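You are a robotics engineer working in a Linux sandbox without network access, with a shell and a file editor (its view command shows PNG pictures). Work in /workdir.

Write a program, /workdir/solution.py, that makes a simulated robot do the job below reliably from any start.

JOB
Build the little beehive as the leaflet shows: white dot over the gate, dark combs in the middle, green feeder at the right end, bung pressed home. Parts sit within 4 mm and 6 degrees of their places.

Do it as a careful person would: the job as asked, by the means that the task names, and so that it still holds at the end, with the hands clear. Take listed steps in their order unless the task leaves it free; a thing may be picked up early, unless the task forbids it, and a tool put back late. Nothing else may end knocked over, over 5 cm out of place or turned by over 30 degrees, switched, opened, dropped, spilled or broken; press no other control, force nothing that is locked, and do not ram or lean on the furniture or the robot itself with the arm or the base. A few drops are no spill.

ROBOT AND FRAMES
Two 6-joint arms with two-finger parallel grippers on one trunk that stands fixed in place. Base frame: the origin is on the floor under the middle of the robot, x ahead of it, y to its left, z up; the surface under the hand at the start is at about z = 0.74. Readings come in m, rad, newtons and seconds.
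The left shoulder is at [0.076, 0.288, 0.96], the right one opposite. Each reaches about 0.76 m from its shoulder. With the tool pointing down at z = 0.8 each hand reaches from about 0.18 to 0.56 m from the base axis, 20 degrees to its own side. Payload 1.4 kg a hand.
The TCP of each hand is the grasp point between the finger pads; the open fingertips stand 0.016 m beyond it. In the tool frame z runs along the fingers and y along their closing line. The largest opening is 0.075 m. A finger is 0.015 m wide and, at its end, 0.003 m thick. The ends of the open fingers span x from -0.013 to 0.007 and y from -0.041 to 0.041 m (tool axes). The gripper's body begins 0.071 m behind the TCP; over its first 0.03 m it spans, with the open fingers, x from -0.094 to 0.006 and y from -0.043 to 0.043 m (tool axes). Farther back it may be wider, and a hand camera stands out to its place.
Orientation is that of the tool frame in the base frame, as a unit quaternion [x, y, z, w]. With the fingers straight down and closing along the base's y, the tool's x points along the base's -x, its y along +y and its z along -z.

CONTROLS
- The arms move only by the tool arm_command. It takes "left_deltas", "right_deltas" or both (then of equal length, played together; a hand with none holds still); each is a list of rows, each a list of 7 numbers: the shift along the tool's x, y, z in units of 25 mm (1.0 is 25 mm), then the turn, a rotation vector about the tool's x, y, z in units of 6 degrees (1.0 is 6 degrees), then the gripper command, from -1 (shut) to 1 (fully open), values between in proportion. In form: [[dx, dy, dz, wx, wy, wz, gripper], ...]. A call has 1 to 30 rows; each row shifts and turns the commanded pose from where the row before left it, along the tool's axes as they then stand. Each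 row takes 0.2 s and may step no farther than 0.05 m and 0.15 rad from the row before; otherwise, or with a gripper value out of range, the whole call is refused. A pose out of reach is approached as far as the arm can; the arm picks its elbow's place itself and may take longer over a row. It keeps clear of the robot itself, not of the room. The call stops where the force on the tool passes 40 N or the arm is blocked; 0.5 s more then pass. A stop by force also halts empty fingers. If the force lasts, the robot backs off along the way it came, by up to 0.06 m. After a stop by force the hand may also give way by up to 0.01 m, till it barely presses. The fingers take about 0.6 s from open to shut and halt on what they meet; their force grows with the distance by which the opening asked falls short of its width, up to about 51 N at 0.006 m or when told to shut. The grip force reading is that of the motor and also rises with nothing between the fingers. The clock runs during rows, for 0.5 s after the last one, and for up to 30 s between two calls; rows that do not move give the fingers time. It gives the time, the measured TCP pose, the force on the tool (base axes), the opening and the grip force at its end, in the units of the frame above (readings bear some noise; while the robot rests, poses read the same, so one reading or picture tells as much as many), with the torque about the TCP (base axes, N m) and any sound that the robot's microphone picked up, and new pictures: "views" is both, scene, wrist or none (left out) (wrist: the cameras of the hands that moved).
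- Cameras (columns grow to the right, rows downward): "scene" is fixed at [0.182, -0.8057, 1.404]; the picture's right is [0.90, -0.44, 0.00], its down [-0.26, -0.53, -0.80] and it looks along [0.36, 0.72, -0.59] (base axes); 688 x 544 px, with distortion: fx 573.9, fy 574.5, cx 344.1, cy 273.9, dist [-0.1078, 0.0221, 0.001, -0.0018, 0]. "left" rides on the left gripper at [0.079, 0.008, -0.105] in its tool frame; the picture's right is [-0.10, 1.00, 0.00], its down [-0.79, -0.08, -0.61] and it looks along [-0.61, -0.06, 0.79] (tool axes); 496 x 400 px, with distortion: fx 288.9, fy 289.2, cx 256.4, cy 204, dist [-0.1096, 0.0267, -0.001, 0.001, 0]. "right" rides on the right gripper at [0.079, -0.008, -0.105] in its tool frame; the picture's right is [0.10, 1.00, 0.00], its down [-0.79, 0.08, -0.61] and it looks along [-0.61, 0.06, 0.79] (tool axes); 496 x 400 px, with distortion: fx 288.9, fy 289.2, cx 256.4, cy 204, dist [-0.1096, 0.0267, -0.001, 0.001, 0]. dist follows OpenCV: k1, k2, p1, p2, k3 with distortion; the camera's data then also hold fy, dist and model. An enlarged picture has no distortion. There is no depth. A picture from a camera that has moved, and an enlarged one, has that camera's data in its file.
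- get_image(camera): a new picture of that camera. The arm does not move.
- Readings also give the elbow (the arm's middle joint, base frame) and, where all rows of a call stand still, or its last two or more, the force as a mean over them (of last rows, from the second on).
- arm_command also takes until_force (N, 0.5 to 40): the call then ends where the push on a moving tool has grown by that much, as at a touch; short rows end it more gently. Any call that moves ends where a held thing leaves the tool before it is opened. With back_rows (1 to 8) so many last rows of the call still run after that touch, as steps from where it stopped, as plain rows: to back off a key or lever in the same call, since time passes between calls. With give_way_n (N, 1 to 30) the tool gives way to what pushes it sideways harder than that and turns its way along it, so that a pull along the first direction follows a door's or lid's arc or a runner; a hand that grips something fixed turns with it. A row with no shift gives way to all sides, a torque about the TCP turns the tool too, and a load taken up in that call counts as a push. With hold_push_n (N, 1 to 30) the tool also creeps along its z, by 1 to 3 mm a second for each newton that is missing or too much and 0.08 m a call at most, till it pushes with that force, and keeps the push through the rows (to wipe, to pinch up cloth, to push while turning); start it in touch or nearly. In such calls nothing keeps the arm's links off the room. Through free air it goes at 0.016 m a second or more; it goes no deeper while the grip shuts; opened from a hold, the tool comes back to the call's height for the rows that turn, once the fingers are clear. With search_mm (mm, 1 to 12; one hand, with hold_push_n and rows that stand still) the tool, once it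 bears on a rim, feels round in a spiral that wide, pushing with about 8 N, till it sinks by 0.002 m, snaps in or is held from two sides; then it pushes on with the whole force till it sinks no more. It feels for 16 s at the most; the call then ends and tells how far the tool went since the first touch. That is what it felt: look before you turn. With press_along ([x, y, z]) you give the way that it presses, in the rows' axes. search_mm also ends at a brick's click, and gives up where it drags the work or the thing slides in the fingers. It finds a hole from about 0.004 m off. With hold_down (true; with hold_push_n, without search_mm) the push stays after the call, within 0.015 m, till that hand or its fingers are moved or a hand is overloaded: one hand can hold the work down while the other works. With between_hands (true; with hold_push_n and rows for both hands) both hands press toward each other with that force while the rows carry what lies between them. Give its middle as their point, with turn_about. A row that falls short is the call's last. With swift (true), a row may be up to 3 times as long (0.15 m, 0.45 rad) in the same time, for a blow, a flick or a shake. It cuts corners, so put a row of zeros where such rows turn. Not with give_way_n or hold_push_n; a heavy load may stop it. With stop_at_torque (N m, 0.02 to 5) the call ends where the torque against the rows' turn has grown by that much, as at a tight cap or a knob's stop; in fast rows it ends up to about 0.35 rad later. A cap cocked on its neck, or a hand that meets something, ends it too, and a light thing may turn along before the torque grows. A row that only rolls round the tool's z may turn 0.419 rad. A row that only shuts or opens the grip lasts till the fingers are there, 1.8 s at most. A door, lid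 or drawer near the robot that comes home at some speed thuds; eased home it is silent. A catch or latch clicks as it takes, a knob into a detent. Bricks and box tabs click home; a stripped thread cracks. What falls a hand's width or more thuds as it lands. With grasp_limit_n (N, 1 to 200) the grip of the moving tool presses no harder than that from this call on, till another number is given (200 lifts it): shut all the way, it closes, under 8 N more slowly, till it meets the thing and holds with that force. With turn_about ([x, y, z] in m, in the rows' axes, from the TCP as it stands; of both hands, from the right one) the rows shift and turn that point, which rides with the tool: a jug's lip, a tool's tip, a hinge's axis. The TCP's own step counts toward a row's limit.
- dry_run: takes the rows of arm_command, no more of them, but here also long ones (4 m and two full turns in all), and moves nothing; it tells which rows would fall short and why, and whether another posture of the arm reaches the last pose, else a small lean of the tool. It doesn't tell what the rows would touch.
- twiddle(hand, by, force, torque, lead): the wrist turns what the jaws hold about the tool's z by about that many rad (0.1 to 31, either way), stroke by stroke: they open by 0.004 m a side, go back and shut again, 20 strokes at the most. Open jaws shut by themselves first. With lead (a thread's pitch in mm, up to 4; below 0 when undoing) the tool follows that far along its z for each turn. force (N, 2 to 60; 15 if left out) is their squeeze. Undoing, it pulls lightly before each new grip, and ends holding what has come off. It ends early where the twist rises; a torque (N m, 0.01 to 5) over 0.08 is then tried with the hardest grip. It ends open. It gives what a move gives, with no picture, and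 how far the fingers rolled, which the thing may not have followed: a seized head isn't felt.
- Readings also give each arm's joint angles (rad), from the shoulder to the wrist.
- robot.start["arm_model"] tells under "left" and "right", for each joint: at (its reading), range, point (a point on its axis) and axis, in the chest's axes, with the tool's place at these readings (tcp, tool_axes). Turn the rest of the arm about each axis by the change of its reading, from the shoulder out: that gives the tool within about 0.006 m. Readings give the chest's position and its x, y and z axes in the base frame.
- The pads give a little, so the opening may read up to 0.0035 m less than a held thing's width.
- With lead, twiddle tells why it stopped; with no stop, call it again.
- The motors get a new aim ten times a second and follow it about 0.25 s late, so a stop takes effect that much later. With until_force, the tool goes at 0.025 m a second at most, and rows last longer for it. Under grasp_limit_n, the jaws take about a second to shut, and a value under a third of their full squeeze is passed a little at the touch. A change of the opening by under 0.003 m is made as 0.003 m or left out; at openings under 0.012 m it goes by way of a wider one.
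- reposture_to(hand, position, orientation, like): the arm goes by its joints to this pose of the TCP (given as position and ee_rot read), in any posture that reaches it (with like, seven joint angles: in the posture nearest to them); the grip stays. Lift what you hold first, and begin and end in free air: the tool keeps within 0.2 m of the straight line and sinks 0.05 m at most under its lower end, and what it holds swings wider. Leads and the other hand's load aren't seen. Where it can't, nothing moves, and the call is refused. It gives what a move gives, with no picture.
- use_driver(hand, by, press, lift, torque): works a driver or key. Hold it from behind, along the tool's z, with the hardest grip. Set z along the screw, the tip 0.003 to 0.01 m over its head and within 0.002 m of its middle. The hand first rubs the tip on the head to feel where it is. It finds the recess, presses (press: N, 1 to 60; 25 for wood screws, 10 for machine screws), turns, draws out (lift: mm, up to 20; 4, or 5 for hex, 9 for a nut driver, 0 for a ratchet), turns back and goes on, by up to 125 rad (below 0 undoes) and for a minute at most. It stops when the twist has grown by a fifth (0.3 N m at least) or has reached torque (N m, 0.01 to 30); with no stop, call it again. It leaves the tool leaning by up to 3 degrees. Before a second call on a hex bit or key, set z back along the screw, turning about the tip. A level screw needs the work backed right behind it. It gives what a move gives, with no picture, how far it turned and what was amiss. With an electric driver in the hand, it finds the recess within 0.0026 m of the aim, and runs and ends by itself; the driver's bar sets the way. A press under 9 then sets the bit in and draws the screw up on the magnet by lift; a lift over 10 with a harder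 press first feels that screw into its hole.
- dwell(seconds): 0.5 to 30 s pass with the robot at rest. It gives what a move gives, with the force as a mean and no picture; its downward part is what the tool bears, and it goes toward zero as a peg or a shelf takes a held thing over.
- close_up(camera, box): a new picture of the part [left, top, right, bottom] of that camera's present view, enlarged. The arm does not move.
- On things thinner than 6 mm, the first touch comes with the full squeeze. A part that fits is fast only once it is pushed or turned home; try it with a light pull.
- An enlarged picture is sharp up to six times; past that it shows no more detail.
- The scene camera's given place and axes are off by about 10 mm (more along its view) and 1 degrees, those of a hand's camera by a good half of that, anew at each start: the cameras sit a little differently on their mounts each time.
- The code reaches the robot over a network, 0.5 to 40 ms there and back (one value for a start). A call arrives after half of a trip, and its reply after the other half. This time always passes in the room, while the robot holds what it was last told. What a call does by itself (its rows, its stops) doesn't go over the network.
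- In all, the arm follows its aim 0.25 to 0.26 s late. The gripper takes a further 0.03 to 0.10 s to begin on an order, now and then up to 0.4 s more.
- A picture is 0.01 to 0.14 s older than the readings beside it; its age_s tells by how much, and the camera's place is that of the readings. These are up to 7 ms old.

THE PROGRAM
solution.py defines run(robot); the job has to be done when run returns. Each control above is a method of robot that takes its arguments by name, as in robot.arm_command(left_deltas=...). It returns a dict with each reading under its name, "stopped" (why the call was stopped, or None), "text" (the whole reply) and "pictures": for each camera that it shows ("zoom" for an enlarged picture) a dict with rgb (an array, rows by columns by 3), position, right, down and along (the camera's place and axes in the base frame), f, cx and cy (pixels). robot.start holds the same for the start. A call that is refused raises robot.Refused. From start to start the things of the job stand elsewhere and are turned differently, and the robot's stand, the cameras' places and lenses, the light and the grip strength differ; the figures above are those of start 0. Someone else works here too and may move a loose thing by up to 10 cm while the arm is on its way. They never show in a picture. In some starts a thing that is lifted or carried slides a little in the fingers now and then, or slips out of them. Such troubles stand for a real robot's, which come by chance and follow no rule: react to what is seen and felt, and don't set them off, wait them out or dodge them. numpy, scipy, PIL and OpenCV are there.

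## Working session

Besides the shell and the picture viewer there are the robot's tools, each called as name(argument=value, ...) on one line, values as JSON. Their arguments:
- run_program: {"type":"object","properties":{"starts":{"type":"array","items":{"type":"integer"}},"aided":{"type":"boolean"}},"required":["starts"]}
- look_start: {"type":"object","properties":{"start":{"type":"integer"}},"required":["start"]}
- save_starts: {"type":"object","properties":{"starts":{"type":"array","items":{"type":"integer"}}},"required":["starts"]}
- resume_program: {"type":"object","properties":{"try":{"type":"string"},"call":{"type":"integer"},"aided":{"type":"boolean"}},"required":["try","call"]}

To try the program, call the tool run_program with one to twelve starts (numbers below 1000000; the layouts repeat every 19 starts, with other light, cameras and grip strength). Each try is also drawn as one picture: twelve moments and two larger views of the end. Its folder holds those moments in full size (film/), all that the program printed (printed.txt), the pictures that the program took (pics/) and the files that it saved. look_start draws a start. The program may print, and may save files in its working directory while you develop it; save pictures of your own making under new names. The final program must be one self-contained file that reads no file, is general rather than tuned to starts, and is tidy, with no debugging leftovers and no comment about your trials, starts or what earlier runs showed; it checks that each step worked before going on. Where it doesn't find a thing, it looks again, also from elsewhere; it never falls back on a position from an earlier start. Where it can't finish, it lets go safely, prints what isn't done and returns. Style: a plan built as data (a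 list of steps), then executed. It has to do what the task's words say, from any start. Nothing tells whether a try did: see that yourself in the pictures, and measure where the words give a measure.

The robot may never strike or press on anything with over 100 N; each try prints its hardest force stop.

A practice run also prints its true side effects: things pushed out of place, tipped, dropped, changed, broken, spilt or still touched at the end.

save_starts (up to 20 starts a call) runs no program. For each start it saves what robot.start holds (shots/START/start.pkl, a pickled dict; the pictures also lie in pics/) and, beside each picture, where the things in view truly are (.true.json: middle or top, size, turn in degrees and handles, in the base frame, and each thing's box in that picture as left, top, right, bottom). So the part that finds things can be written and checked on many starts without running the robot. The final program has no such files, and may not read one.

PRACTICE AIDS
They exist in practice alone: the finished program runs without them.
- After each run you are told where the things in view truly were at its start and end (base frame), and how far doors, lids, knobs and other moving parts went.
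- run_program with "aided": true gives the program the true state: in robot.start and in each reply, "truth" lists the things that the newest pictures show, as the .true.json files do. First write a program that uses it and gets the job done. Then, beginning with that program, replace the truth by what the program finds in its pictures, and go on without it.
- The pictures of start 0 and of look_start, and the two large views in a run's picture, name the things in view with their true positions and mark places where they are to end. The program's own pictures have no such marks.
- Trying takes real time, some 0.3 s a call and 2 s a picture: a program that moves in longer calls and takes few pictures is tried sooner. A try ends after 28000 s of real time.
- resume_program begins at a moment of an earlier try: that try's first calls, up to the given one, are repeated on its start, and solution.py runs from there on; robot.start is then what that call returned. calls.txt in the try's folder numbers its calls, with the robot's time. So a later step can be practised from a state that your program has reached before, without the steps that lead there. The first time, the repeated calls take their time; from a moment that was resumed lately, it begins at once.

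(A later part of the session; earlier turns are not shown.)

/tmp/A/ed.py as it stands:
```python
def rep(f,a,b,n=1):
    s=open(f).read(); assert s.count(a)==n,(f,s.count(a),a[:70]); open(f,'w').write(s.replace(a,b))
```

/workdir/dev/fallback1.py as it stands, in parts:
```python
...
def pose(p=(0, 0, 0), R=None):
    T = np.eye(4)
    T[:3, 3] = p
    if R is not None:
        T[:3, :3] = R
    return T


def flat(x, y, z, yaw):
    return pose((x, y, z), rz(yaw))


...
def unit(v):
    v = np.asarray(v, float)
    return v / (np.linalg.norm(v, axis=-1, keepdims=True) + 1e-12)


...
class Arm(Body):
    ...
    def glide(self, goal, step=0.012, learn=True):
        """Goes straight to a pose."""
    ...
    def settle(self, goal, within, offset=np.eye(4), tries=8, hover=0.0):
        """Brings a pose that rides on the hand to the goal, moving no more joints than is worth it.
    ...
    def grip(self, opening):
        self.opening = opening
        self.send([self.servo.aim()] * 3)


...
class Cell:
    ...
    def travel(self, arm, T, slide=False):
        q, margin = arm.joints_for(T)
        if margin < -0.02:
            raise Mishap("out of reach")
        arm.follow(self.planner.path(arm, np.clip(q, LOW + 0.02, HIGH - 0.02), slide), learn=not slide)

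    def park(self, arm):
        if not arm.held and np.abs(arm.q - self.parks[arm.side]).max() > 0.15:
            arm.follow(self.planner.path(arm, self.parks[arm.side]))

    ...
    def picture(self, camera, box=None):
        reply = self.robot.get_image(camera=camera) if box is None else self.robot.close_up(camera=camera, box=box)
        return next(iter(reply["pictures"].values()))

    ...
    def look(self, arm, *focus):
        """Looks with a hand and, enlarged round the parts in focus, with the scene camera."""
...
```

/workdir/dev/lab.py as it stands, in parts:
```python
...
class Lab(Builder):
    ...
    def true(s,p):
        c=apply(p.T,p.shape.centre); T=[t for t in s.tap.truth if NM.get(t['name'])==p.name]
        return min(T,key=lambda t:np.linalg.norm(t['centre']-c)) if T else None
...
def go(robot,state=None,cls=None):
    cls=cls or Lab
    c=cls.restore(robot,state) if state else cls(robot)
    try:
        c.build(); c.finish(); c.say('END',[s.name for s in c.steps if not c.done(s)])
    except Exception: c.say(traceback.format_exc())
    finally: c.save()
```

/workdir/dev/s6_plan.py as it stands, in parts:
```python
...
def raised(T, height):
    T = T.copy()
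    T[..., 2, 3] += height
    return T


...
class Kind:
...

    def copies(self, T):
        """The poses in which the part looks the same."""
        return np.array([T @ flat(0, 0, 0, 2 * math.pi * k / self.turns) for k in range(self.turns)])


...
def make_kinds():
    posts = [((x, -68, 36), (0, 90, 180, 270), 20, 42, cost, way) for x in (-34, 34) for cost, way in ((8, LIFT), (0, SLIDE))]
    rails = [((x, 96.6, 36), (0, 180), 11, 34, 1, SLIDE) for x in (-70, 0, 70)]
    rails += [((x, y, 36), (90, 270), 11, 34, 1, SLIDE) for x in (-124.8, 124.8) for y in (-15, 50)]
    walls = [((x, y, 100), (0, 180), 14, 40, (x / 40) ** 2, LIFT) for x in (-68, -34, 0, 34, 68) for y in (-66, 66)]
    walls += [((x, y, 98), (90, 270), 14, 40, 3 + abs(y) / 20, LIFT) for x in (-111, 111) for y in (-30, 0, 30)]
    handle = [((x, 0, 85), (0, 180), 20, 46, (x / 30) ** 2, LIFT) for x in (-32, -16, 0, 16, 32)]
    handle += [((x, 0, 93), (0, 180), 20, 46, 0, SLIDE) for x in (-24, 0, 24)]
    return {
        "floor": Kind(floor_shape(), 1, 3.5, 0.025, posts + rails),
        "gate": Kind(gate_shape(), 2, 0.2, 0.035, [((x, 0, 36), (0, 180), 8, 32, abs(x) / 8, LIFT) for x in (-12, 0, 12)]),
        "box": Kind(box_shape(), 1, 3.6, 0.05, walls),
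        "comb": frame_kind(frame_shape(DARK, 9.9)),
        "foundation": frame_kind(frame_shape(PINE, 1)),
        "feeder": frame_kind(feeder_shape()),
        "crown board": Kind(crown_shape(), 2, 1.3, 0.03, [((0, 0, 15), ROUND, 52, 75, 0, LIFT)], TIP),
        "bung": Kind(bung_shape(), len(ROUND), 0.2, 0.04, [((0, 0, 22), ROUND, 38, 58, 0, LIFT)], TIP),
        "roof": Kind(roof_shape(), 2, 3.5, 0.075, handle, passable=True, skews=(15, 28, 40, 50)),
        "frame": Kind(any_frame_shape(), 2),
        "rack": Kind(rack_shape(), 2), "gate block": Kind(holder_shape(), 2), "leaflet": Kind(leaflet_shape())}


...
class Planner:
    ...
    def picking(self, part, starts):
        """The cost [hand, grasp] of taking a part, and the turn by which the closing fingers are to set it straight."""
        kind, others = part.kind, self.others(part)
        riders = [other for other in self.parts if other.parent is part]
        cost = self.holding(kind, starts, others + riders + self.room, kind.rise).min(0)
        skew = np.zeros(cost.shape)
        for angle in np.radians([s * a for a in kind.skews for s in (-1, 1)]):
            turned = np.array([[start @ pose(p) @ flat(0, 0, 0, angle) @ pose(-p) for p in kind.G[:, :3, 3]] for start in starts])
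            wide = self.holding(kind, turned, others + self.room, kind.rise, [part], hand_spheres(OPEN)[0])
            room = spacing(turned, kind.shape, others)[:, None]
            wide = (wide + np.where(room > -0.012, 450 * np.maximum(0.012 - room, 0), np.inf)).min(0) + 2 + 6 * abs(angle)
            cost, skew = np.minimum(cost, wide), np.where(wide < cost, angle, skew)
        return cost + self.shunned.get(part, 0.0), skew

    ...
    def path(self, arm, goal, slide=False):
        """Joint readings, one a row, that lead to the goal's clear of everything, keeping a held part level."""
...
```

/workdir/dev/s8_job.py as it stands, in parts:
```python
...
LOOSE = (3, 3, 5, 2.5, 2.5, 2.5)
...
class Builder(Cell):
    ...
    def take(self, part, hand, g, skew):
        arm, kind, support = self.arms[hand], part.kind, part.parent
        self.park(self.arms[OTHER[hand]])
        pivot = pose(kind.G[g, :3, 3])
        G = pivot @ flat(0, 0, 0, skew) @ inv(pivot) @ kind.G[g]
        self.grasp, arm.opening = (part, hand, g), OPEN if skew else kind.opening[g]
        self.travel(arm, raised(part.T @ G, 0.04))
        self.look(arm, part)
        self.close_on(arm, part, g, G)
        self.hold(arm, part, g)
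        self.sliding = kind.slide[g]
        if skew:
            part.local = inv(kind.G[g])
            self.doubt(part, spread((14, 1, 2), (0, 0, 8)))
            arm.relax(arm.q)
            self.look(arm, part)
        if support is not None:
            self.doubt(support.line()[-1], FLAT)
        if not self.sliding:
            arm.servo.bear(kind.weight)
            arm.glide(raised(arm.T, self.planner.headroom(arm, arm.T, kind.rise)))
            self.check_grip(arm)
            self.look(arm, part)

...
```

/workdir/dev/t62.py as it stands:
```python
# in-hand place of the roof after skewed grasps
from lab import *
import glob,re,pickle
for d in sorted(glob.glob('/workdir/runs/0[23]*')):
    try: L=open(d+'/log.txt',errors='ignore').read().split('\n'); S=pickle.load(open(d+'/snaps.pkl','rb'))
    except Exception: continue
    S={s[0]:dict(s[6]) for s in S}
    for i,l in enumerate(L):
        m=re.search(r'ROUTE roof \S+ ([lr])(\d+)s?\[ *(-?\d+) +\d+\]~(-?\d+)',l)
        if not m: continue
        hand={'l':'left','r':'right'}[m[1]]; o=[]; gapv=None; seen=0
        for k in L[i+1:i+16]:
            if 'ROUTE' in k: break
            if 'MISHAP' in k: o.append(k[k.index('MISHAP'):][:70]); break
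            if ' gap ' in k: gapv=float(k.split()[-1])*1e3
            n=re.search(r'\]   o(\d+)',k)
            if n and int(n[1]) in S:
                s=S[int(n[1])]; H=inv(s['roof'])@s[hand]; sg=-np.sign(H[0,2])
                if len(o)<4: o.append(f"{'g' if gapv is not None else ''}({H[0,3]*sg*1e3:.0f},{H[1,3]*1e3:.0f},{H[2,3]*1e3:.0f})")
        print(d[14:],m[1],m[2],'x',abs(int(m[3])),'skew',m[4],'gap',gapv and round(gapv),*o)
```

View /tmp/s.png

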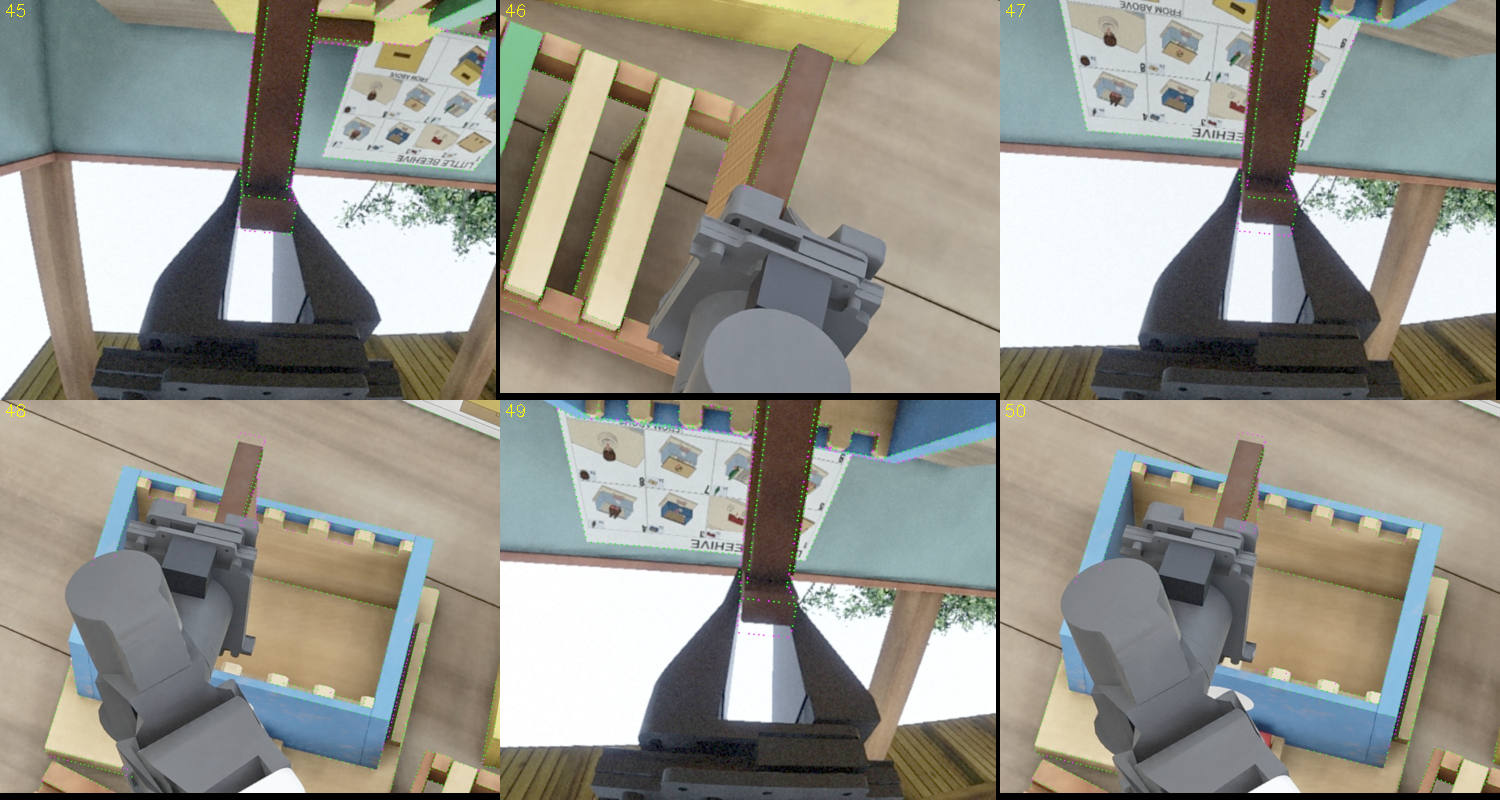

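```bash
cd /workdir/dev; export OMP_NUM_THREADS=1 OPENBLAS_NUM_THREADS=1; cat > /tmp/e1.py <<'EOF'
from ed import rep
rep('s6_plan.py','''    def copies(self, T):''','''    def skewed(self, angle):
        """The grasps with the hand turned about the upright; it reaches farther, for the closing fingers squeeze the part outward."""
        S = self.G.copy()
        S[:, :3, 3] += 0.025 * abs(angle) ** 1.5 * unit(self.G[:, :3, 2] * (1, 1, 0))
        S[:, :3, :3] = rz(angle) @ self.G[:, :3, :3]
        return S

    def copies(self, T):''')
rep('s6_plan.py','''            turned = np.array([[start @ pose(p) @ flat(0, 0, 0, angle) @ pose(-p) for p in kind.G[:, :3, 3]] for start in starts])
''','''            turned = starts[:, None] @ kind.skewed(angle) @ np.linalg.inv(kind.G)
''')
rep('s8_job.py','''        pivot = pose(kind.G[g, :3, 3])
        G = pivot @ flat(0, 0, 0, skew) @ inv(pivot) @ kind.G[g]
''','''        G = kind.skewed(skew)[g]
''')
EOF
PYTHONPATH=. python3 /tmp/e1.py; ls ../runs/033_start2011/state5*; python3 t61.py /workdir/runs/033_start2011/state521.pkl | grep "place\|np.float"; cat s3_see.py
```

```text
../runs/033_start2011/state513.pkl
../runs/033_start2011/state521.pkl
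../runs/033_start2011/state53.pkl
../runs/033_start2011/state537.pkl
../runs/033_start2011/state549.pkl
../runs/033_start2011/state564.pkl
[('62x16h0', np.float64(13.1), 50), ('62x32h0', np.float64(12.0), 50), ('70x32h0', np.float64(10.7), 50), ('62sx24h0', np.float64(10.4), 50), ('70sx24h0', np.float64(10.3), 50)]
place [[('70x32h0', 11), ('70sx24h0', 3)], [('70x-32h1', 11), ('70sx-24h1', 3)]]
place L [[], []]
from s2_shape import *  #dev

# ---------------------------------------------------------------- pictures


class Body:
    """Something with a pose (a part, a piece of the robot, a camera), riding on its parent if it has one."""

    def __init__(self, name, shape=None, local=None, parent=None):
        self.name, self.shape, self.local, self.parent = name, shape, local, parent

    @property
    def T(self):
        return self.local if self.parent is None else self.parent.T @ self.local

    @T.setter
    def T(self, T):
        self.local = T if self.parent is None else inv(self.parent.T) @ T

    def attach(self, parent):
        T = self.T
        self.parent = parent
        self.T = T

    def line(self):
        return [self] + ([] if self.parent is None else self.parent.line())

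    def link(self):
        """How the pose follows from the body's share of the filter's state."""
        return np.eye(6)

    def correct(self, change, found):
        self.local = self.local @ nudge(change) if found is None else found


class View:
    """One picture, and the camera that took it."""

    def __init__(self, picture, camera):
        self.camera = camera
        self.rgb = np.ascontiguousarray(picture["rgb"][..., :3])
        self.size = np.array(self.rgb.shape[1::-1])
        self.f = np.array([picture["f"], picture.get("fy", picture["f"])])
        self.c = np.array([picture["cx"], picture["cy"]])
        self.dist = np.array(picture.get("dist", np.zeros(5)), float)
        self.soft = cv2.GaussianBlur(self.rgb.astype(np.float32), (0, 0), 0.7)

    def project(self, P):
        """Pixels and depths of points in the room."""
        Q = apply(inv(self.camera.T), P)
        z = np.maximum(Q[..., 2], 1e-3)
        x, y = np.clip(Q[..., 0] / z, -9, 9), np.clip(Q[..., 1] / z, -9, 9)
        k1, k2, p1, p2 = self.dist[:4]
        r = x * x + y * y
        k = 1 + k1 * r + k2 * r * r
        u = x * k + 2 * p1 * x * y + p2 * (r + 2 * x * x)
        v = y * k + 2 * p2 * x * y + p1 * (r + 2 * y * y)
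        return np.stack([u, v], -1) * self.f + self.c, Q[..., 2]

    def rays(self, uv):
        xy = (np.asarray(uv, float) - self.c) / self.f
        xy = cv2.undistortPoints(xy.reshape(-1, 1, 2), np.eye(3), self.dist).reshape(-1, 2)
        return unit(np.c_[xy, np.ones(len(xy))]) @ self.camera.T[:3, :3].T

    def inside(self, uv, border=2):
        return ((uv >= border) & (uv <= self.size - 1 - border)).all(-1)


# Per material: bounds of log(red/green), log(blue/green) and the brightest channel; usual brightness.
PALETTE = {
    ANY: (-9, 9, -9, 9, 0, 255, 130), TABLE: (0.02, 0.28, -0.32, -0.06, 25, 225, 130),
    PINE: (0.0, 0.34, -0.58, -0.16, 45, 255, 200), BLUE: (-0.65, -0.22, 0.10, 0.5, 20, 255, 170),
    YELLOW: (0.0, 0.32, -1.2, -0.45, 40, 255, 180), RED: (0.7, 1.8, -0.35, 0.15, 40, 255, 100),
    GREEN: (-0.85, -0.2, -0.7, -0.15, 5, 230, 125), DARK: (0.2, 0.62, -0.55, -0.08, 5, 135, 60),
    TEAK: (0.28, 0.62, -0.52, -0.26, 30, 220, 115), WHITE: (-0.08, 0.08, -0.08, 0.08, 110, 255, 250),
    BLACK: (-0.16, 0.08, -0.1, 0.18, 0, 115, 50), WAX: (0.03, 0.45, -1.05, -0.42, 15, 255, 140),
    CORK: (0.1, 0.45, -0.7, -0.25, 30, 230, 130), BAR: (-0.85, 0.62, -0.7, -0.08, 5, 255, 130)}
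BOUNDS = np.array([PALETTE[k][:6] for k in range(len(PALETTE))], np.float32)
ALBEDO = np.array([PALETTE[k][6] for k in range(len(PALETTE))], np.float32)


def tones(colour):
    c = np.log(colour + 12)
    return c[..., 0] - c[..., 1], c[..., 2] - c[..., 1], colour.max(-1)


def suits(tone, stuff):
    """How well colours suit a material, from 0 to 1."""
    bounds, off, hue = BOUNDS[stuff], 0.0, np.maximum(0.07, 7 / (tone[2] + 12))
    for k, slack in enumerate((hue, hue, 25.0)):
        off = off + (np.maximum(np.maximum(bounds[..., 2 * k] - tone[k], tone[k] - bounds[..., 2 * k + 1]), 0) / slack) ** 2
    return np.exp(-off)


def sample(image, uv):
    """Bilinear lookup at pixels of shape (n, m, 2)."""
    uv = uv.astype(np.float32)
    return cv2.remap(image, uv[..., 0], uv[..., 1], cv2.INTER_LINEAR, borderMode=cv2.BORDER_REPLICATE)


def cast(origin, rays, bodies, own=None):
    """Distance, material, normal and body of what each ray meets first; ties go to `own`."""
    n = len(rays)
    best, stuff, normal, who = np.full(n, np.inf), np.full(n, ANY), np.tile(UP, (n, 1)), np.full(n, -1)
    for index, body in enumerate(bodies):
        shape, R = body.shape, body.T[:3, :3]
        o, d = (origin - body.T[:3, 3]) @ R, rays @ R
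        with np.errstate(divide="ignore", invalid="ignore"):
            a, b = (shape.lo - 1e-4 - o) / d, (shape.hi + 1e-4 - o) / d
        near = np.nonzero(np.maximum(np.minimum(a, b).max(1), 0) < np.maximum(a, b).min(1))[0]
        if len(near):
            t, face = shape.hit(o, d[near])
            t = t + (0.0 if own is None or body is own else 0.003)
            first = t < best[near]
            near, face = near[first], face[first]
            best[near], stuff[near], who[near] = t[first], shape.stuff[face], index
            normal[near] = shape.planes[face, :3] @ R.T
    return best, stuff, normal, who


class Edges:
    """Points on the edges of a body that a view should show, with what lies on either side."""

    def __init__(self, view, body, bodies, pitch=6.0, most=450):
        self.view, self.body = view, body
        shape, R, eye = body.shape, body.T[:3, :3], view.camera.T[:3, 3]
        P = apply(body.T, shape.points)
        facing = np.einsum("nij,nj->ni", shape.normals, (eye - P) @ R) > 0
        smooth = (shape.normals[:, 0] * shape.normals[:, 1]).sum(1) > 0.9
        uv, z = view.project(P)
        i = np.nonzero(facing.any(1) & ~(smooth & facing.all(1)) & (z > 0.02) & view.inside(uv, 4))[0]
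        step = view.project(P[i] + 1e-4 * shape.tangent[i] @ R.T)[0] - uv[i]
        pixels = np.linalg.norm(step, axis=1) * 1e4
        density = np.minimum(pixels * shape.spacing / pitch, 1.0) * (shape.to_end[i] * pixels > 1.5)
        density *= min(1.0, 2.0 * most / max(density.sum(), 1))
        chosen = np.diff(np.floor(np.cumsum(density) + 0.5), prepend=0) > 0
        i, tangent = i[chosen], unit(step[chosen])
        normal = np.c_[tangent[:, 1], -tangent[:, 0]]
        ray = P[i] - eye
        reach = np.linalg.norm(ray, axis=1)
        aside = 4e-5 * unit(np.cross(shape.tangent[i] @ R.T, ray))
        aside *= np.sign(((view.project(P[i] + aside)[0] - uv[i]) * normal).sum(1))[:, None]
        t, stuff, face, who = (a.reshape(2, len(i), *a.shape[1:]) for a in
                               cast(eye, unit(np.vstack([ray - aside, ray + aside])), bodies, body))
        on = np.abs(t - reach) < 0.0008
        real = (stuff[0] != stuff[1]) | ((face[0] * face[1]).sum(1) < 0.9) | ~on.all(0)
        seen = on.any(0) & (t.min(0) > reach - 0.0008) & real
        self.index, self.normal, self.uv = i[seen], normal[seen], uv[i[seen]]
        self.points = shape.points[self.index]
        self.stuff, self.face, self.outward = stuff[:, seen], face[:, seen], (1.0 * on[0] - on[1])[seen]
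        self.length = (shape.spacing / density[chosen])[seen]
        self.count = len(self.index)

    def match(self, span, keep=5):
        """Finds the likeliest picture edges along each point's normal."""
        view = self.view
        s = np.arange(-span - 3, span + 4)
        line = self.uv[:, None] + s[None, :, None] * self.normal[:, None]
        along = 1.5 * np.c_[-self.normal[:, 1], self.normal[:, 0]][:, None]
        colour = (sample(view.soft, line - along) + sample(view.soft, line) + sample(view.soft, line + along)) / 3
        slope = np.linalg.norm(colour[:, 2:] - colour[:, :-2], axis=2)
        before, middle, after = slope[:, 1:-3], slope[:, 2:-2], slope[:, 3:-1]
        behind, ahead = (colour[:, :-6] + colour[:, 1:-5]) / 2, (colour[:, 6:] + colour[:, 5:-1]) / 2
        contrast = middle / (np.linalg.norm(colour[:, 3:-3], axis=2) + 40)
        score = contrast ** 2 / (contrast ** 2 + 0.05 ** 2)
        score *= (middle >= before) & (middle > after) & view.inside(line[:, 3:-3], 1)
        score *= self.likeness(behind, ahead)
        place = s[3:-3] + 0.5 * (before - after) / np.minimum(before - 2 * middle + after, -1e-6)
        order = np.argsort(-score, axis=1)[:, :keep]
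        self.score = np.take_along_axis(score, order, 1)
        self.place = np.where(self.score > 0, np.take_along_axis(place, order, 1), 0.0)
        self.lit = colour[:, span:span + 7].max((1, 2)) > 45

    def likeness(self, behind, ahead):
        """How well the colours on the two sides suit what should lie there; any background may be in deep shade."""
        sides = (tones(behind), tones(ahead))
        shade = [np.clip((40 - sides[k][2]) / 12, 0, 0.8) * (self.outward == 2 * k - 1)[:, None] for k in (0, 1)]
        own = [np.maximum(suits(sides[k], self.stuff[k][:, None]), shade[k]) for k in (0, 1)]
        result = np.ones(behind.shape[:2])
        for k in (0, 1):
            other = self.stuff[1 - k]
            same = suits(sides[k], other[:, None]) * (~np.isin(other, (ANY, PINE, TABLE)))[:, None]
            result *= np.where((self.stuff[k] == ANY)[:, None], 1 - 0.8 * same, 0.12 + 0.88 * own[k])
        light = np.log(ALBEDO[self.stuff] * (0.7 + 0.3 * np.clip(self.face[..., 2], 0, 1)))
        expected = np.where((self.stuff == ANY).any(0), 0.0, light[1] - light[0])[:, None]
        wrong = (np.abs(expected) > 0.22) & (expected * (ahead.sum(2) - behind.sum(2)) < 0) & (sum(shade) < 0.4)
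        return result * np.where(wrong, 0.15, 1.0)

    def offsets(self):
        """How far each point has moved along its normal since it was matched."""
        uv = self.view.project(apply(self.body.T, self.points))[0]
        return ((uv - self.uv) * self.normal).sum(1)

    def pull(self, sigma):
        """Miss of each point in pixels and its weight, blending the candidates within sigma."""
        miss = self.place - self.offsets()[:, None]
        w = self.score * np.exp(-0.5 * (miss / sigma) ** 2)
        total = w.sum(1)
        return (w * miss).sum(1) / (total + 1e-9), total / (total + 0.15)

    def gradient(self):
        """Pixels along the normal per metre that each point moves in the room, and the points."""
        P = apply(self.body.T, self.points)
        uv = self.view.project(P[:, None] + 1e-5 * np.vstack([np.zeros(3), np.eye(3)]))[0]
        return ((uv[:, 1:] - uv[:, :1]) * self.normal[:, None]).sum(2) * 1e5, P


def spread(mm, deg):
    """Covariance of a pose in its own axes, from standard deviations."""
    return np.diag(np.r_[np.broadcast_to(mm, 3) / 1000, np.radians(np.broadcast_to(deg, 3))] ** 2)


class Fit:
    """Moves free bodies till the edges of the shown ones lie on the edges in the pictures."""

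    def __init__(self, views, shown, bodies, free, cov):
        self.views, self.shown, self.bodies, self.free = views, shown, bodies, free
        self.start = [body.local.copy() for body in free]
        self.root = np.linalg.cholesky(cov + 1e-12 * np.eye(len(cov)))
        self.u, self.H, self.edges = np.zeros(len(cov)), np.eye(len(cov)), []

    def place(self, u):
        """Sets the free bodies to a deviation from their start, counted in standard deviations."""
        self.u = u
        for body, start, d in zip(self.free, self.start, (self.root @ u).reshape(-1, 6)):
            body.local = start @ nudge(d)

    def collect(self, share, least, most):
        """Matches edges anew, searching that share of the doubt about each body's place in each picture."""
        self.edges = []
        for view in self.views:
            for body in self.shown:
                edges = Edges(view, body, self.bodies)
                if edges.count >= 3:
                    edges.A, edges.scale = self.slopes(edges)
                    doubt = np.percentile(np.linalg.norm(edges.A, axis=1), 75)
                    edges.span = int(max(least, share * min(2.6 * doubt, most)))
                    edges.match(edges.span)
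                    self.edges.append(edges)

    def slopes(self, edges):
        """Pixels along each normal per standard deviation of the free bodies, and per metre."""
        g, P = edges.gradient()
        J = np.zeros((edges.count, 6 * len(self.free)))
        riding, looking = edges.body.line(), edges.view.camera.line()
        for k, body in enumerate(self.free):
            sign = (body in riding) - (body in looking)
            if sign:
                T = body.T
                J[:, 6 * k:6 * k + 6] = sign * np.c_[g @ T[:3, :3], np.cross(P - T[:3, 3], g) @ T[:3, :3]]
        return J @ self.root, np.linalg.norm(g, axis=1)

    def vote(self, rng):
        """Tries many places within the doubt and goes to the one that explains the most edges."""
        A, place, score = (np.vstack([getattr(e, name) for e in self.edges]) for name in ("A", "place", "score"))
        span = np.concatenate([np.full(e.count, e.span) for e in self.edges])
        weight = np.concatenate([np.where(e.stuff[0] != e.stuff[1], 1.0, 0.5) for e in self.edges])
        pick = rng.permutation(len(A))[:500]
        A, place, score, span, weight = A[pick], place[pick], score[pick], span[pick], weight[pick]
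        _, size, ways = np.linalg.svd(A, full_matrices=False)
        ways, size = ways[size > 8][:14], size[size > 8][:14]
        if not len(ways):
            return
        A = A @ ways.T

        def rate(U, sigma):
            miss = (place - (U @ A.T)[..., None]).astype(np.float32)
            w = score * np.exp(-0.5 * (miss / sigma[:, None]) ** 2)
            return w.max(2) @ weight - 0.7 * (U * U).sum(1), miss, w

        U = rng.normal(size=(900, len(ways))) * np.linspace(0, 1.4, 900)[:, None]
        U *= np.minimum(1.0, 0.4 * np.linalg.norm(span) / size)
        U = U[np.argsort(-rate(U, np.maximum(2.0, 0.15 * span))[0])[:30]]
        for share in (0.25, 0.2, 0.15, 0.12, 0.09, 0.07, 0.05, 0.03):
            sigma = np.maximum(1.5, share * span)
            _, miss, w = rate(U, sigma)
            total = w.sum(2)
            miss, w = (w * miss).sum(2) / (total + 1e-9), total / (total + 0.15) * weight / sigma ** 2
            H = (A.T * w[:, None]) @ A + np.eye(len(ways))
            U = U + np.linalg.solve(H, ((w * miss) @ A - U)[..., None])[..., 0]
        self.place(U[rate(U, np.full(len(A), 1.5))[0].argmax()] @ ways)

    def step(self, share):
        """One Gauss-Newton step; candidates count within that share of the searched span.

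        Blur and rounded edges let each body look a little swollen or shrunk, which is fitted too.
        """
        H, b = np.eye(len(self.u)), -self.u
        for edges in self.edges:
            sigma = max(1.0, share * edges.span)
            miss, w = edges.pull(sigma)
            w = w * np.minimum(1.0, edges.length / 0.012) / (0.7 * sigma ** 2 + (0.0004 * edges.scale) ** 2)
            swell = edges.outward * np.hypot(0.12, 0.00015 * edges.scale)
            shared, total = edges.A.T @ (w * swell), 1 + w @ swell ** 2
            H = H + edges.A.T @ (edges.A * w[:, None]) - np.outer(shared, shared) / total
            b = b + edges.A.T @ (w * miss) - shared * (w * swell @ miss) / total
        self.H = H
        self.place(self.u + np.linalg.solve(H, b))

    def run(self, span):
        self.collect(1.0, 5, span)
        if self.edges:
            self.vote(np.random.default_rng(0))
            for share, least, shares in ((0.25, 5, (0.4, 0.3, 0.2, 0.15)), (0.0, 4, (0.3, 0.2, 0.2, 0.2))):
                self.collect(share, least, span)
                for each in shares:
                    self.step(each)
        return self

    def undo(self):
        self.place(0 * self.u)

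    def quality(self, body=None, creases=False):
        """The share of the expected outline that was found, and how many points were expected.

        Then the same share for just those edges that tell of the direction in which it is least.
        """
        found, expected = np.zeros((2, 3, 3))
        for edges in self.edges:
            if body in (None, edges.body):
                near = np.abs(edges.place - edges.offsets()[:, None]) < 1.2 + 0.0005 * edges.scale[:, None]
                across = unit(edges.gradient()[0]) * (((edges.stuff[0] != edges.stuff[1]) | creases) & edges.lit)[:, None]
                found += across.T * np.minimum(1.0, 2 * (edges.score * near).max(1)) @ across
                expected += across.T @ across
        least = np.linalg.eigvals(np.linalg.solve(expected + 4 * np.eye(3), found + 4 * np.eye(3))).real.min()
        return np.trace(found) / max(np.trace(expected), 1.0), round(np.trace(expected)), least


class Belief:
    """A Kalman filter over all that is only roughly known: parts, cameras and the errors of the arms."""

    def __init__(self):
        self.P, self.slots = np.zeros((0, 0)), {}

    def reset(self, body, cov):
        if body not in self.slots:
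            self.slots[body] = slice(len(self.P), len(self.P) + len(cov))
            self.P = np.pad(self.P, (0, len(cov)))
        self.fade(body, np.zeros(len(cov)), cov)

    def fade(self, body, keep, cov):
        """Keeps a share of each of a body's errors and adds new doubt."""
        s = self.slots[body]
        self.P[s] *= np.reshape(keep, (-1, 1))
        self.P[:, s] *= keep
        self.P[s, s] += cov

    def links(self, bodies):
        """How the poses of these bodies follow from the filter's state."""
        G = np.zeros((6 * len(bodies), len(self.P)))
        for k, body in enumerate(bodies):
            G[6 * k:6 * k + 6, self.slots[body]] = body.link()
        return G

    def fit(self, views, shown, bodies, span=56):
        involved = [b for body in shown + [view.camera for view in views] for b in body.line()]
        free = [body for body in self.slots if body in involved]
        G = self.links(free)
        return Fit(views, shown, bodies, free, G @ self.P @ G.T).run(span)

    def absorb(self, fit):
        found = [body.local for body in fit.free]
        fit_u = fit.u
        fit.undo()
        K = np.linalg.solve(fit.root, self.links(fit.free) @ self.P).T
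        change = K @ fit_u
        self.P = self.P - K @ (np.eye(len(fit_u)) - np.linalg.inv(fit.H)) @ K.T
        self.P = (self.P + self.P.T) / 2
        for body, s in self.slots.items():
            body.correct(change[s], found[fit.free.index(body)] if body in fit.free else None)
        fit.u = fit_u

    def sway(self, camera, T):
        """How a pose that rides on a camera follows from the filter's state."""
        return np.hstack([adjoint(inv(T) @ body.T) for body in camera.line()]) @ self.links(camera.line())

    def lean(self, J, miss, cov):
        """Goes part of the way to explain a miss, but is no surer for it."""
        change = self.P @ J.T @ np.linalg.solve(J @ self.P @ J.T + cov, miss)
        for body, s in self.slots.items():
            body.correct(change[s], None)
```

```bash
cd /workdir/dev; export OMP_NUM_THREADS=1 OPENBLAS_NUM_THREADS=1; cat > /tmp/e1.py <<'EOF'
from ed import rep
rep('s6_plan.py','''for x in (-32, -16, 0, 16, 32)]''','''for x in (-39, -30, -16, 0, 16, 30, 39)]''')
EOF
PYTHONPATH=. python3 /tmp/e1.py; python3 t61.py /workdir/runs/033_start2011/state521.pkl | grep "place\|np.float"
cat > /workdir/solution.py <<'EOF'
import sys; sys.path.insert(0,'/workdir/dev')
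from lab import *
def run(robot):
    go(robot,'/workdir/runs/033_start2011/state521.pkl')
EOF
```

```text
[('62x16h0', np.float64(13.1), 50), ('62x30h0', np.float64(12.0), 50), ('70x30h0', np.float64(10.6), 50), ('62x39h0', np.float64(12.2), 50), ('70x39h0', np.float64(11.0), 50), ('62sx24h0', np.float64(10.4), 50), ('70sx24h0', np.float64(10.3), 50)]
place [[('70x30h0', 13), ('70x39h0', 5), ('70sx24h0', 3)], [('70x-39h1', 5), ('70x-30h1', 13), ('70sx-24h1', 3)]]
place L [[], []]
```

resume_program(try="033_start2011", call=521, aided=true)

```text
start 2011: the program ran to its end; ended at 1233 s after 87 calls; force stops 0; side effects: none; picture: runs/034_start2011/film.png
truly, at the start (base frame, m): hive floor middle [0.697, 0.105, 0.758], turned -96.0 degrees; entrance gate middle [0.533, 0.147, 0.765], turned -95.0 degrees; hive box middle [0.723, 0.486, 0.795], turned 74.0 degrees; foundation frame middle [0.534, -0.143, 0.797], turned -98.0 degrees; foundation frame middle [0.517, -0.265, 0.797], turned -98.0 degrees; comb frame middle [0.528, -0.184, 0.797], turned -98.0 degrees; comb frame middle [0.506, -0.346, 0.797], turned -98.0 degrees; foundation frame middle [0.512, -0.306, 0.797], turned -98.0 degrees; frame feeder middle [0.523, -0.225, 0.797], turned -98.0 degrees; crown board middle [0.512, 0.395, 0.752], turned -91.0 degrees; hive roof middle [0.749, -0.342, 0.785], turned -84.0 degrees; cork bung middle [0.5, 0.026, 0.755], turned 134.0 degrees; frame rack middle [0.52, -0.245, 0.789], turned -98.0 degrees; gate block middle [0.533, 0.147, 0.748], turned -95.0 degrees
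truly, at the end (base frame, m): hive floor middle [0.652, 0.026, 0.758], turned -114.0 degrees; entrance gate middle [0.59, 0.053, 0.778], turned 66.0 degrees; hive box middle [0.668, 0.02, 0.813], turned -114.0 degrees; foundation frame middle [0.69, 0.066, 0.817], turned 66.0 degrees; comb frame middle [0.675, 0.036, 0.817], turned 66.0 degrees; foundation frame middle [0.702, 0.098, 0.817], turned 66.0 degrees; frame feeder middle [0.633, -0.058, 0.817], turned -114.0 degrees; crown board middle [0.673, 0.021, 0.88], turned -114.0 degrees; hive roof middle [0.671, 0.021, 0.901], turned 66.0 degrees; cork bung middle [0.673, 0.021, 0.893], turned 96.0 degrees; frame rack middle [0.514, -0.245, 0.789], turned -95.0 degrees; gate block middle [0.533, 0.147, 0.748], turned -95.0 degrees
The beehive is built.
```

```bash
cd /workdir/dev; cut -c1-150 ../runs/034_start2011/log.txt | head -70; python3 t62.py | tail -1
```

```text
[521 0s 3] ROUTE roof (752,-343,739,96) r70[39  0]~50>(672,20,856,-114) 15.6
[528 1098s 26]   o0  righ[ 2.3  0.1  0.7  0.1  0.  -0.1] 
[529 1100s 28] at grasp [ 0.5 -0.2  0.4 -0.2 -0.1 -0.1]
[530 1102s 32] gap 0.0217
[533 1103s 35]   o2 roo:0.8/353/0.2 roof[-19.5  -0.2   1.8  -0.1  -0.2   2.4] 
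[533 1103s 36] best of roof [8.5] 442 [-0.  0.  0. -0.  0. -0.]
[533 1103s 36] best of roof [9.8] 510 [-0.8 -1.1 -2.1 -0.1  0.3 -0.1]
[536 1107s 43]   o4 roo:0.8/361/0.1 roof[ 7.3 -1.2 -4.9 -0.4 -5.8 -2.2] 
[536 1107s 43] best of roof [9.5] 494 [ 0.1 -0.   0.1  0.  -0.3  0.1]
[536 1107s 43] best of roof [9.5] 496 [ 0.2  0.   0.2 -0.  -0.5  0.2]
[540 1122s 70]   o6 roo:0.2/190/0.1 roof[-1.   2.5  1.2  1.5 -0.2  0.7] BAD roof
[540 1122s 70]   o8  
[540 1122s 70] best of roof [0.9] 17 [-0.1  0.1  0.1  0.   0.  -0.1]
[540 1122s 71] best of roof [5.3 1.6 6.6 1.4 3.5 3.2 5.5] 142 [ 20.    1.2  -7.6   0.7 -12.   -0. ]
[540 1122s 71]   o10 roo:0.6/173/0.5 
[546 1132s 88]   o12 roo:0.4/197/0.1 roof[ 3.7 -0.4 -2.2 -0.3 -2.6  0.4] 
[546 1132s 88] best of roof [4.2] 106 [ 0.1  0.  -0.1  0.  -0.1 -0. ]
[546 1132s 88] best of roof [7.1] 204 [ 3.6  0.2 -1.7  0.2 -2.5 -0.5]
[546 1132s 88]   o14 roo:0.8/237/0.6 
[550 1140s 102] aimed [1.] [-0.8  1.2 10.   1.1  0.1 -0.2] | err [-0.3 -1.1 -0.1] t3
[552 1140s 104]   o16 roo:0.9/250/0.7 roof[ 3.  -0.  -1.5 -0.  -1.5  0. ] 
[554 1143s 110] aimed [0.5] [-0.3  1.   7.9  1.1  0.3 -0.1] | err [ 2.2 -0.4 -1.1] t2
[556 1143s 112]   o18 roo:0.9/255/0.7 gat:0.2/11/0.4 
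[558 1147s 118] aimed [0.8] [ 0.6  0.3  5.5  0.3 -0.3  0.1] | err [ 0.4 -0.4  0.4] t1
[559 1149s 121] dipped [ 0.9 -1.8 -6.4 -0.5 -0.8  0.2] | err [ 0.3 -1.9 -1.4] t1
[562 1151s 126]   o20 box:0.3/45/0.2 roo:0.9/261/0.7 BAD box
[562 1151s 126]   o22 roo:0.9/261/0.7 
[562 1151s 127]   o24 roo:0.9/262/0.6 floo[-9.7 -0.2  0.1  0.  -0.   0.1] 
[570 1166s 165] aimed [2.7] [-1.2  3.  15.2  1.2  1.4 -0.2] | err [ 9.1 -2.  -0.9] t2
[572 1166s 166]   o26 box:0.0/51/0.1 roo:0.9/264/0.7 BAD box
[572 1166s 167]   o28 roo:0.9/265/0.7 
[572 1166s 167]   o30 roo:0.9/252/0.8 floo[ 9.9 -0.  -0.1 -0.   0.  -0.1] 
[580 1181s 204] aimed [3.] [-2.1  2.8 16.1  2.7  1.2  0.1] | err [ 2.6  1.8 -1.1] t3
[582 1181s 206]   o32 roo:0.8/262/0.7 gat:0.1/15/0.3 roof[-0.9 -1.6  1.3 -0.1  1.1  0.1] BAD gate
[582 1181s 207]   o34 roo:0.8/262/0.7 roof[-0.9 -1.6  1.3 -0.1  1.1  0.1] 
[590 1196s 241] aimed [2.9] [-2.6  1.8 15.9  2.3  2.  -0. ] | err [ 2.6  1.1 -0.3] t3
[591 1198s 247] dipped [-1.5  3.2 13.   2.3  2.5 -0.2] | err [ 2.7  0.8 -3.1] t3
[592 1199s 251] dipped [-1.8  3.3 12.3  2.   2.6 -0.1] | err [ 2.9  0.2 -2.9] t3
[595 1202s 260]   o36 roo:0.9/207/0.5 
[599 1209s 278] aimed [0.9] [-0.   0.7  4.6 -0.7 -0.6 -0.3] | err [ 1.3 -0.7  0.5] t1
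[600 1211s 282] dipped [-0.2  0.8  0.4 -0.3 -0.2 -0.2] | err [ 1.5 -0.9 -0.7] t1
[605 1216s 290]   o38  
[605 1216s 290] left [ 0.3  1.2  1.1 -0.  -0.  -0.2] | err [ 2.1 -0.7  1. ] t0
[608 1233s 306] END []
[608 1233s 306] robot calls took 289
034_start2011 r 70 x 39 skew 50 gap 22 (19,-1,121) g(59,-2,83) g(60,0,82) g(61,-1,81)
```

View /workdir/runs/034_start2011/film.png

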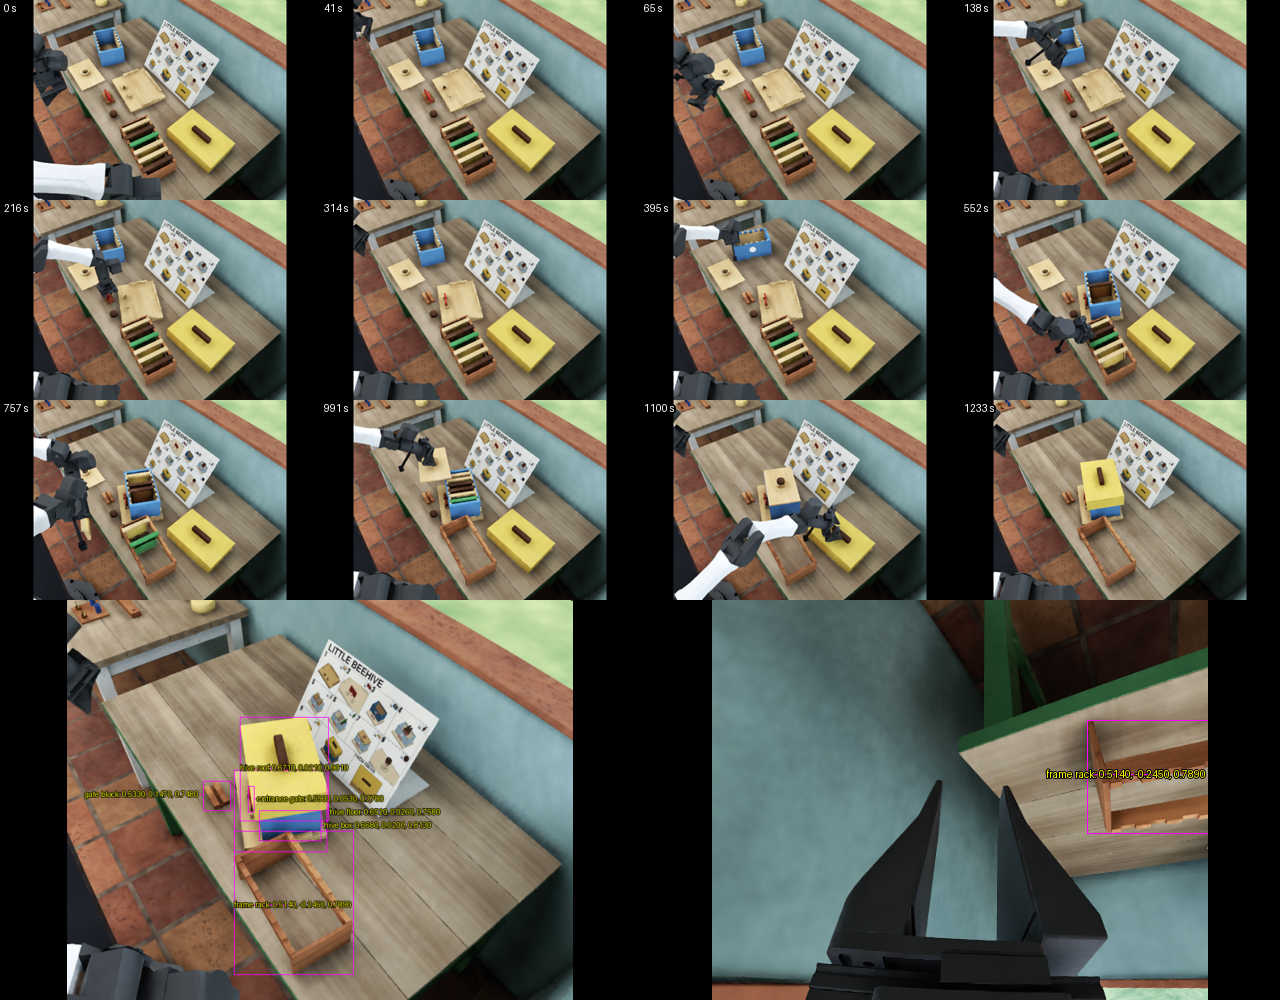

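```bash
cd /workdir/dev; cat > ex10.py <<'EOF'
from lab import *
class Ex(Lab):
    skew=50; xs=30; steps=(65,55,45,35,28,0); dz=0
    def build(s):
        part=s.part('roof'); kind=part.kind; arm=s.arms['right']
        g=[g for g in range(len(kind.G)) if abs(kind.G[g][0,3]*1e3-s.xs)<1 and kind.G[g][0,2]<0 and abs(math.degrees(math.acos(-kind.G[g][2,2]))-70)<1 and not kind.slide[g]][0]
        G=raised(kind.skewed(math.radians(s.skew))[g],s.dz/1e3); arm.opening=OPEN
        s.park(s.arms['left']); s.travel(arm,raised(part.T@G,.04)); s.look(arm,part)
        arm.settle(raised(part.T@G,.04),LOOSE,tries=3); arm.glide(part.T@G); arm.settle(part.T@G,(2.5,1.5,1.8,2,2,2),tries=5)
        def tell(w):
            s.picture('scene'); t=s.true(part); T=flat(*t['centre'][:2],.74,math.radians(t['yaw'])); H=inv(T)@arm.T; sg=-np.sign(H[0,2])
            print(w,f"gap {arm.gap*1e3:.0f} roof",t['centre'],t['yaw'],f"tcp in roof {H[0,3]*sg*1e3:.0f} {H[1,3]*sg*1e3:.0f} {H[2,3]*1e3:.0f} skew {math.degrees(math.atan2(-H[1,2]*sg,-H[0,2]*sg)):.0f}",np.round(arm.T[:3,3]*1e3))
        tell(75)
        for w in s.steps: arm.grip(w/1e3); tell(w)
    def finish(s): pass
EOF
cat > /workdir/solution.py <<'EOF'
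import sys; sys.path.insert(0,'/workdir/dev')
from ex10 import *
def run(robot):
    go(robot,'/workdir/runs/033_start2011/state521.pkl',Ex)
EOF
```

```text
(no output)
```

resume_program(try="033_start2011", call=521, aided=true)

```text
start 2011: the program ran to its end; ended at 1103 s after 11 calls; force stops 0; side effects: none; picture: runs/035_start2011/film.png
truly, at the start (base frame, m): hive floor middle [0.697, 0.105, 0.758], turned -96.0 degrees; entrance gate middle [0.533, 0.147, 0.765], turned -95.0 degrees; hive box middle [0.723, 0.486, 0.795], turned 74.0 degrees; foundation frame middle [0.534, -0.143, 0.797], turned -98.0 degrees; foundation frame middle [0.517, -0.265, 0.797], turned -98.0 degrees; comb frame middle [0.528, -0.184, 0.797], turned -98.0 degrees; comb frame middle [0.506, -0.346, 0.797], turned -98.0 degrees; foundation frame middle [0.512, -0.306, 0.797], turned -98.0 degrees; frame feeder middle [0.523, -0.225, 0.797], turned -98.0 degrees; crown board middle [0.512, 0.395, 0.752], turned -91.0 degrees; hive roof middle [0.749, -0.342, 0.785], turned -84.0 degrees; cork bung middle [0.5, 0.026, 0.755], turned 134.0 degrees; frame rack middle [0.52, -0.245, 0.789], turned -98.0 degrees; gate block middle [0.533, 0.147, 0.748], turned -95.0 degrees
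truly, at the end (base frame, m): hive floor middle [0.652, 0.026, 0.758], turned -114.0 degrees; entrance gate middle [0.59, 0.053, 0.778], turned 66.0 degrees; hive box middle [0.668, 0.02, 0.813], turned -114.0 degrees; crown board middle [0.669, 0.02, 0.88], turned -114.0 degrees; hive roof middle [0.749, -0.342, 0.785], turned -84.0 degrees; cork bung middle [0.669, 0.02, 0.893], turned 97.0 degrees; frame rack middle [0.521, -0.245, 0.789], turned -98.0 degrees; gate block middle [0.533, 0.147, 0.748], turned -95.0 degrees; leaflet middle [0.936, 0.047, 0.873], turned -90.0 degrees
75 gap 75 roof [0.749, -0.342, 0.785] -84.0 tcp in roof 10 -2 85 skew 51 [ 750. -332.  825.]
```

```bash
cd /workdir/dev; tail -12 ../runs/035_start2011/log.txt | cut -c1-200
```

```text
[528 1097s 30]   o0  righ[ 2.1  0.3  0.9  0.1  0.1 -0.1] 
[532 1103s 37] Traceback (most recent call last):
  File "/workdir/dev/lab.py", line 99, in go
    c.build(); c.finish(); c.say('END',[s.name for s in c.steps if not c.done(s)])
    ~~~~~~~^^
  File "/workdir/dev/ex10.py", line 14, in build
    for w in s.steps: arm.grip(w/1e3); tell(w)
                               ~^~~~
TypeError: unsupported operand type(s) for /: 'Step' and 'float'

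[532 1103s 37] robot calls took 34
```

```bash
cd /workdir/dev; sed -i 's/steps=(65/gaps=(65/; s/in s.steps:/in s.gaps:/' ex10.py
```

```text
(no output)
```

resume_program(try="033_start2011", call=521, aided=true)

```text
start 2011: the program ran to its end; ended at 1105 s after 15 calls; force stops 0; side effects: hv roof is still touched; picture: runs/036_start2011/film.png
truly, at the start (base frame, m): hive floor middle [0.697, 0.105, 0.758], turned -96.0 degrees; entrance gate middle [0.533, 0.147, 0.765], turned -95.0 degrees; hive box middle [0.723, 0.486, 0.795], turned 74.0 degrees; foundation frame middle [0.534, -0.143, 0.797], turned -98.0 degrees; foundation frame middle [0.517, -0.265, 0.797], turned -98.0 degrees; comb frame middle [0.528, -0.184, 0.797], turned -98.0 degrees; comb frame middle [0.506, -0.346, 0.797], turned -98.0 degrees; foundation frame middle [0.512, -0.306, 0.797], turned -98.0 degrees; frame feeder middle [0.523, -0.225, 0.797], turned -98.0 degrees; crown board middle [0.512, 0.395, 0.752], turned -91.0 degrees; hive roof middle [0.749, -0.342, 0.785], turned -84.0 degrees; cork bung middle [0.5, 0.026, 0.755], turned 134.0 degrees; frame rack middle [0.52, -0.245, 0.789], turned -98.0 degrees; gate block middle [0.533, 0.147, 0.748], turned -95.0 degrees
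truly, at the end (base frame, m): hive floor middle [0.652, 0.026, 0.758], turned -114.0 degrees; entrance gate middle [0.59, 0.053, 0.778], turned 66.0 degrees; hive box middle [0.668, 0.02, 0.813], turned -114.0 degrees; crown board middle [0.669, 0.02, 0.88], turned -114.0 degrees; hive roof middle [0.76, -0.36, 0.785], turned -70.0 degrees; cork bung middle [0.669, 0.02, 0.893], turned 97.0 degrees; frame rack middle [0.521, -0.245, 0.789], turned -98.0 degrees; gate block middle [0.533, 0.147, 0.748], turned -95.0 degrees; leaflet middle [0.936, 0.047, 0.873], turned -90.0 degrees
75 gap 75 roof [0.749, -0.342, 0.785] -84.0 tcp in roof 10 -3 85 skew 51 [ 751. -332.  825.]
65 gap 65 roof [0.751, -0.348, 0.785] -79.0 tcp in roof 16 -3 85 skew 45 [ 751. -332.  825.]
55 gap 55 roof [0.756, -0.357, 0.785] -74.0 tcp in roof 26 -1 85 skew 40 [ 750. -332.  825.]
```

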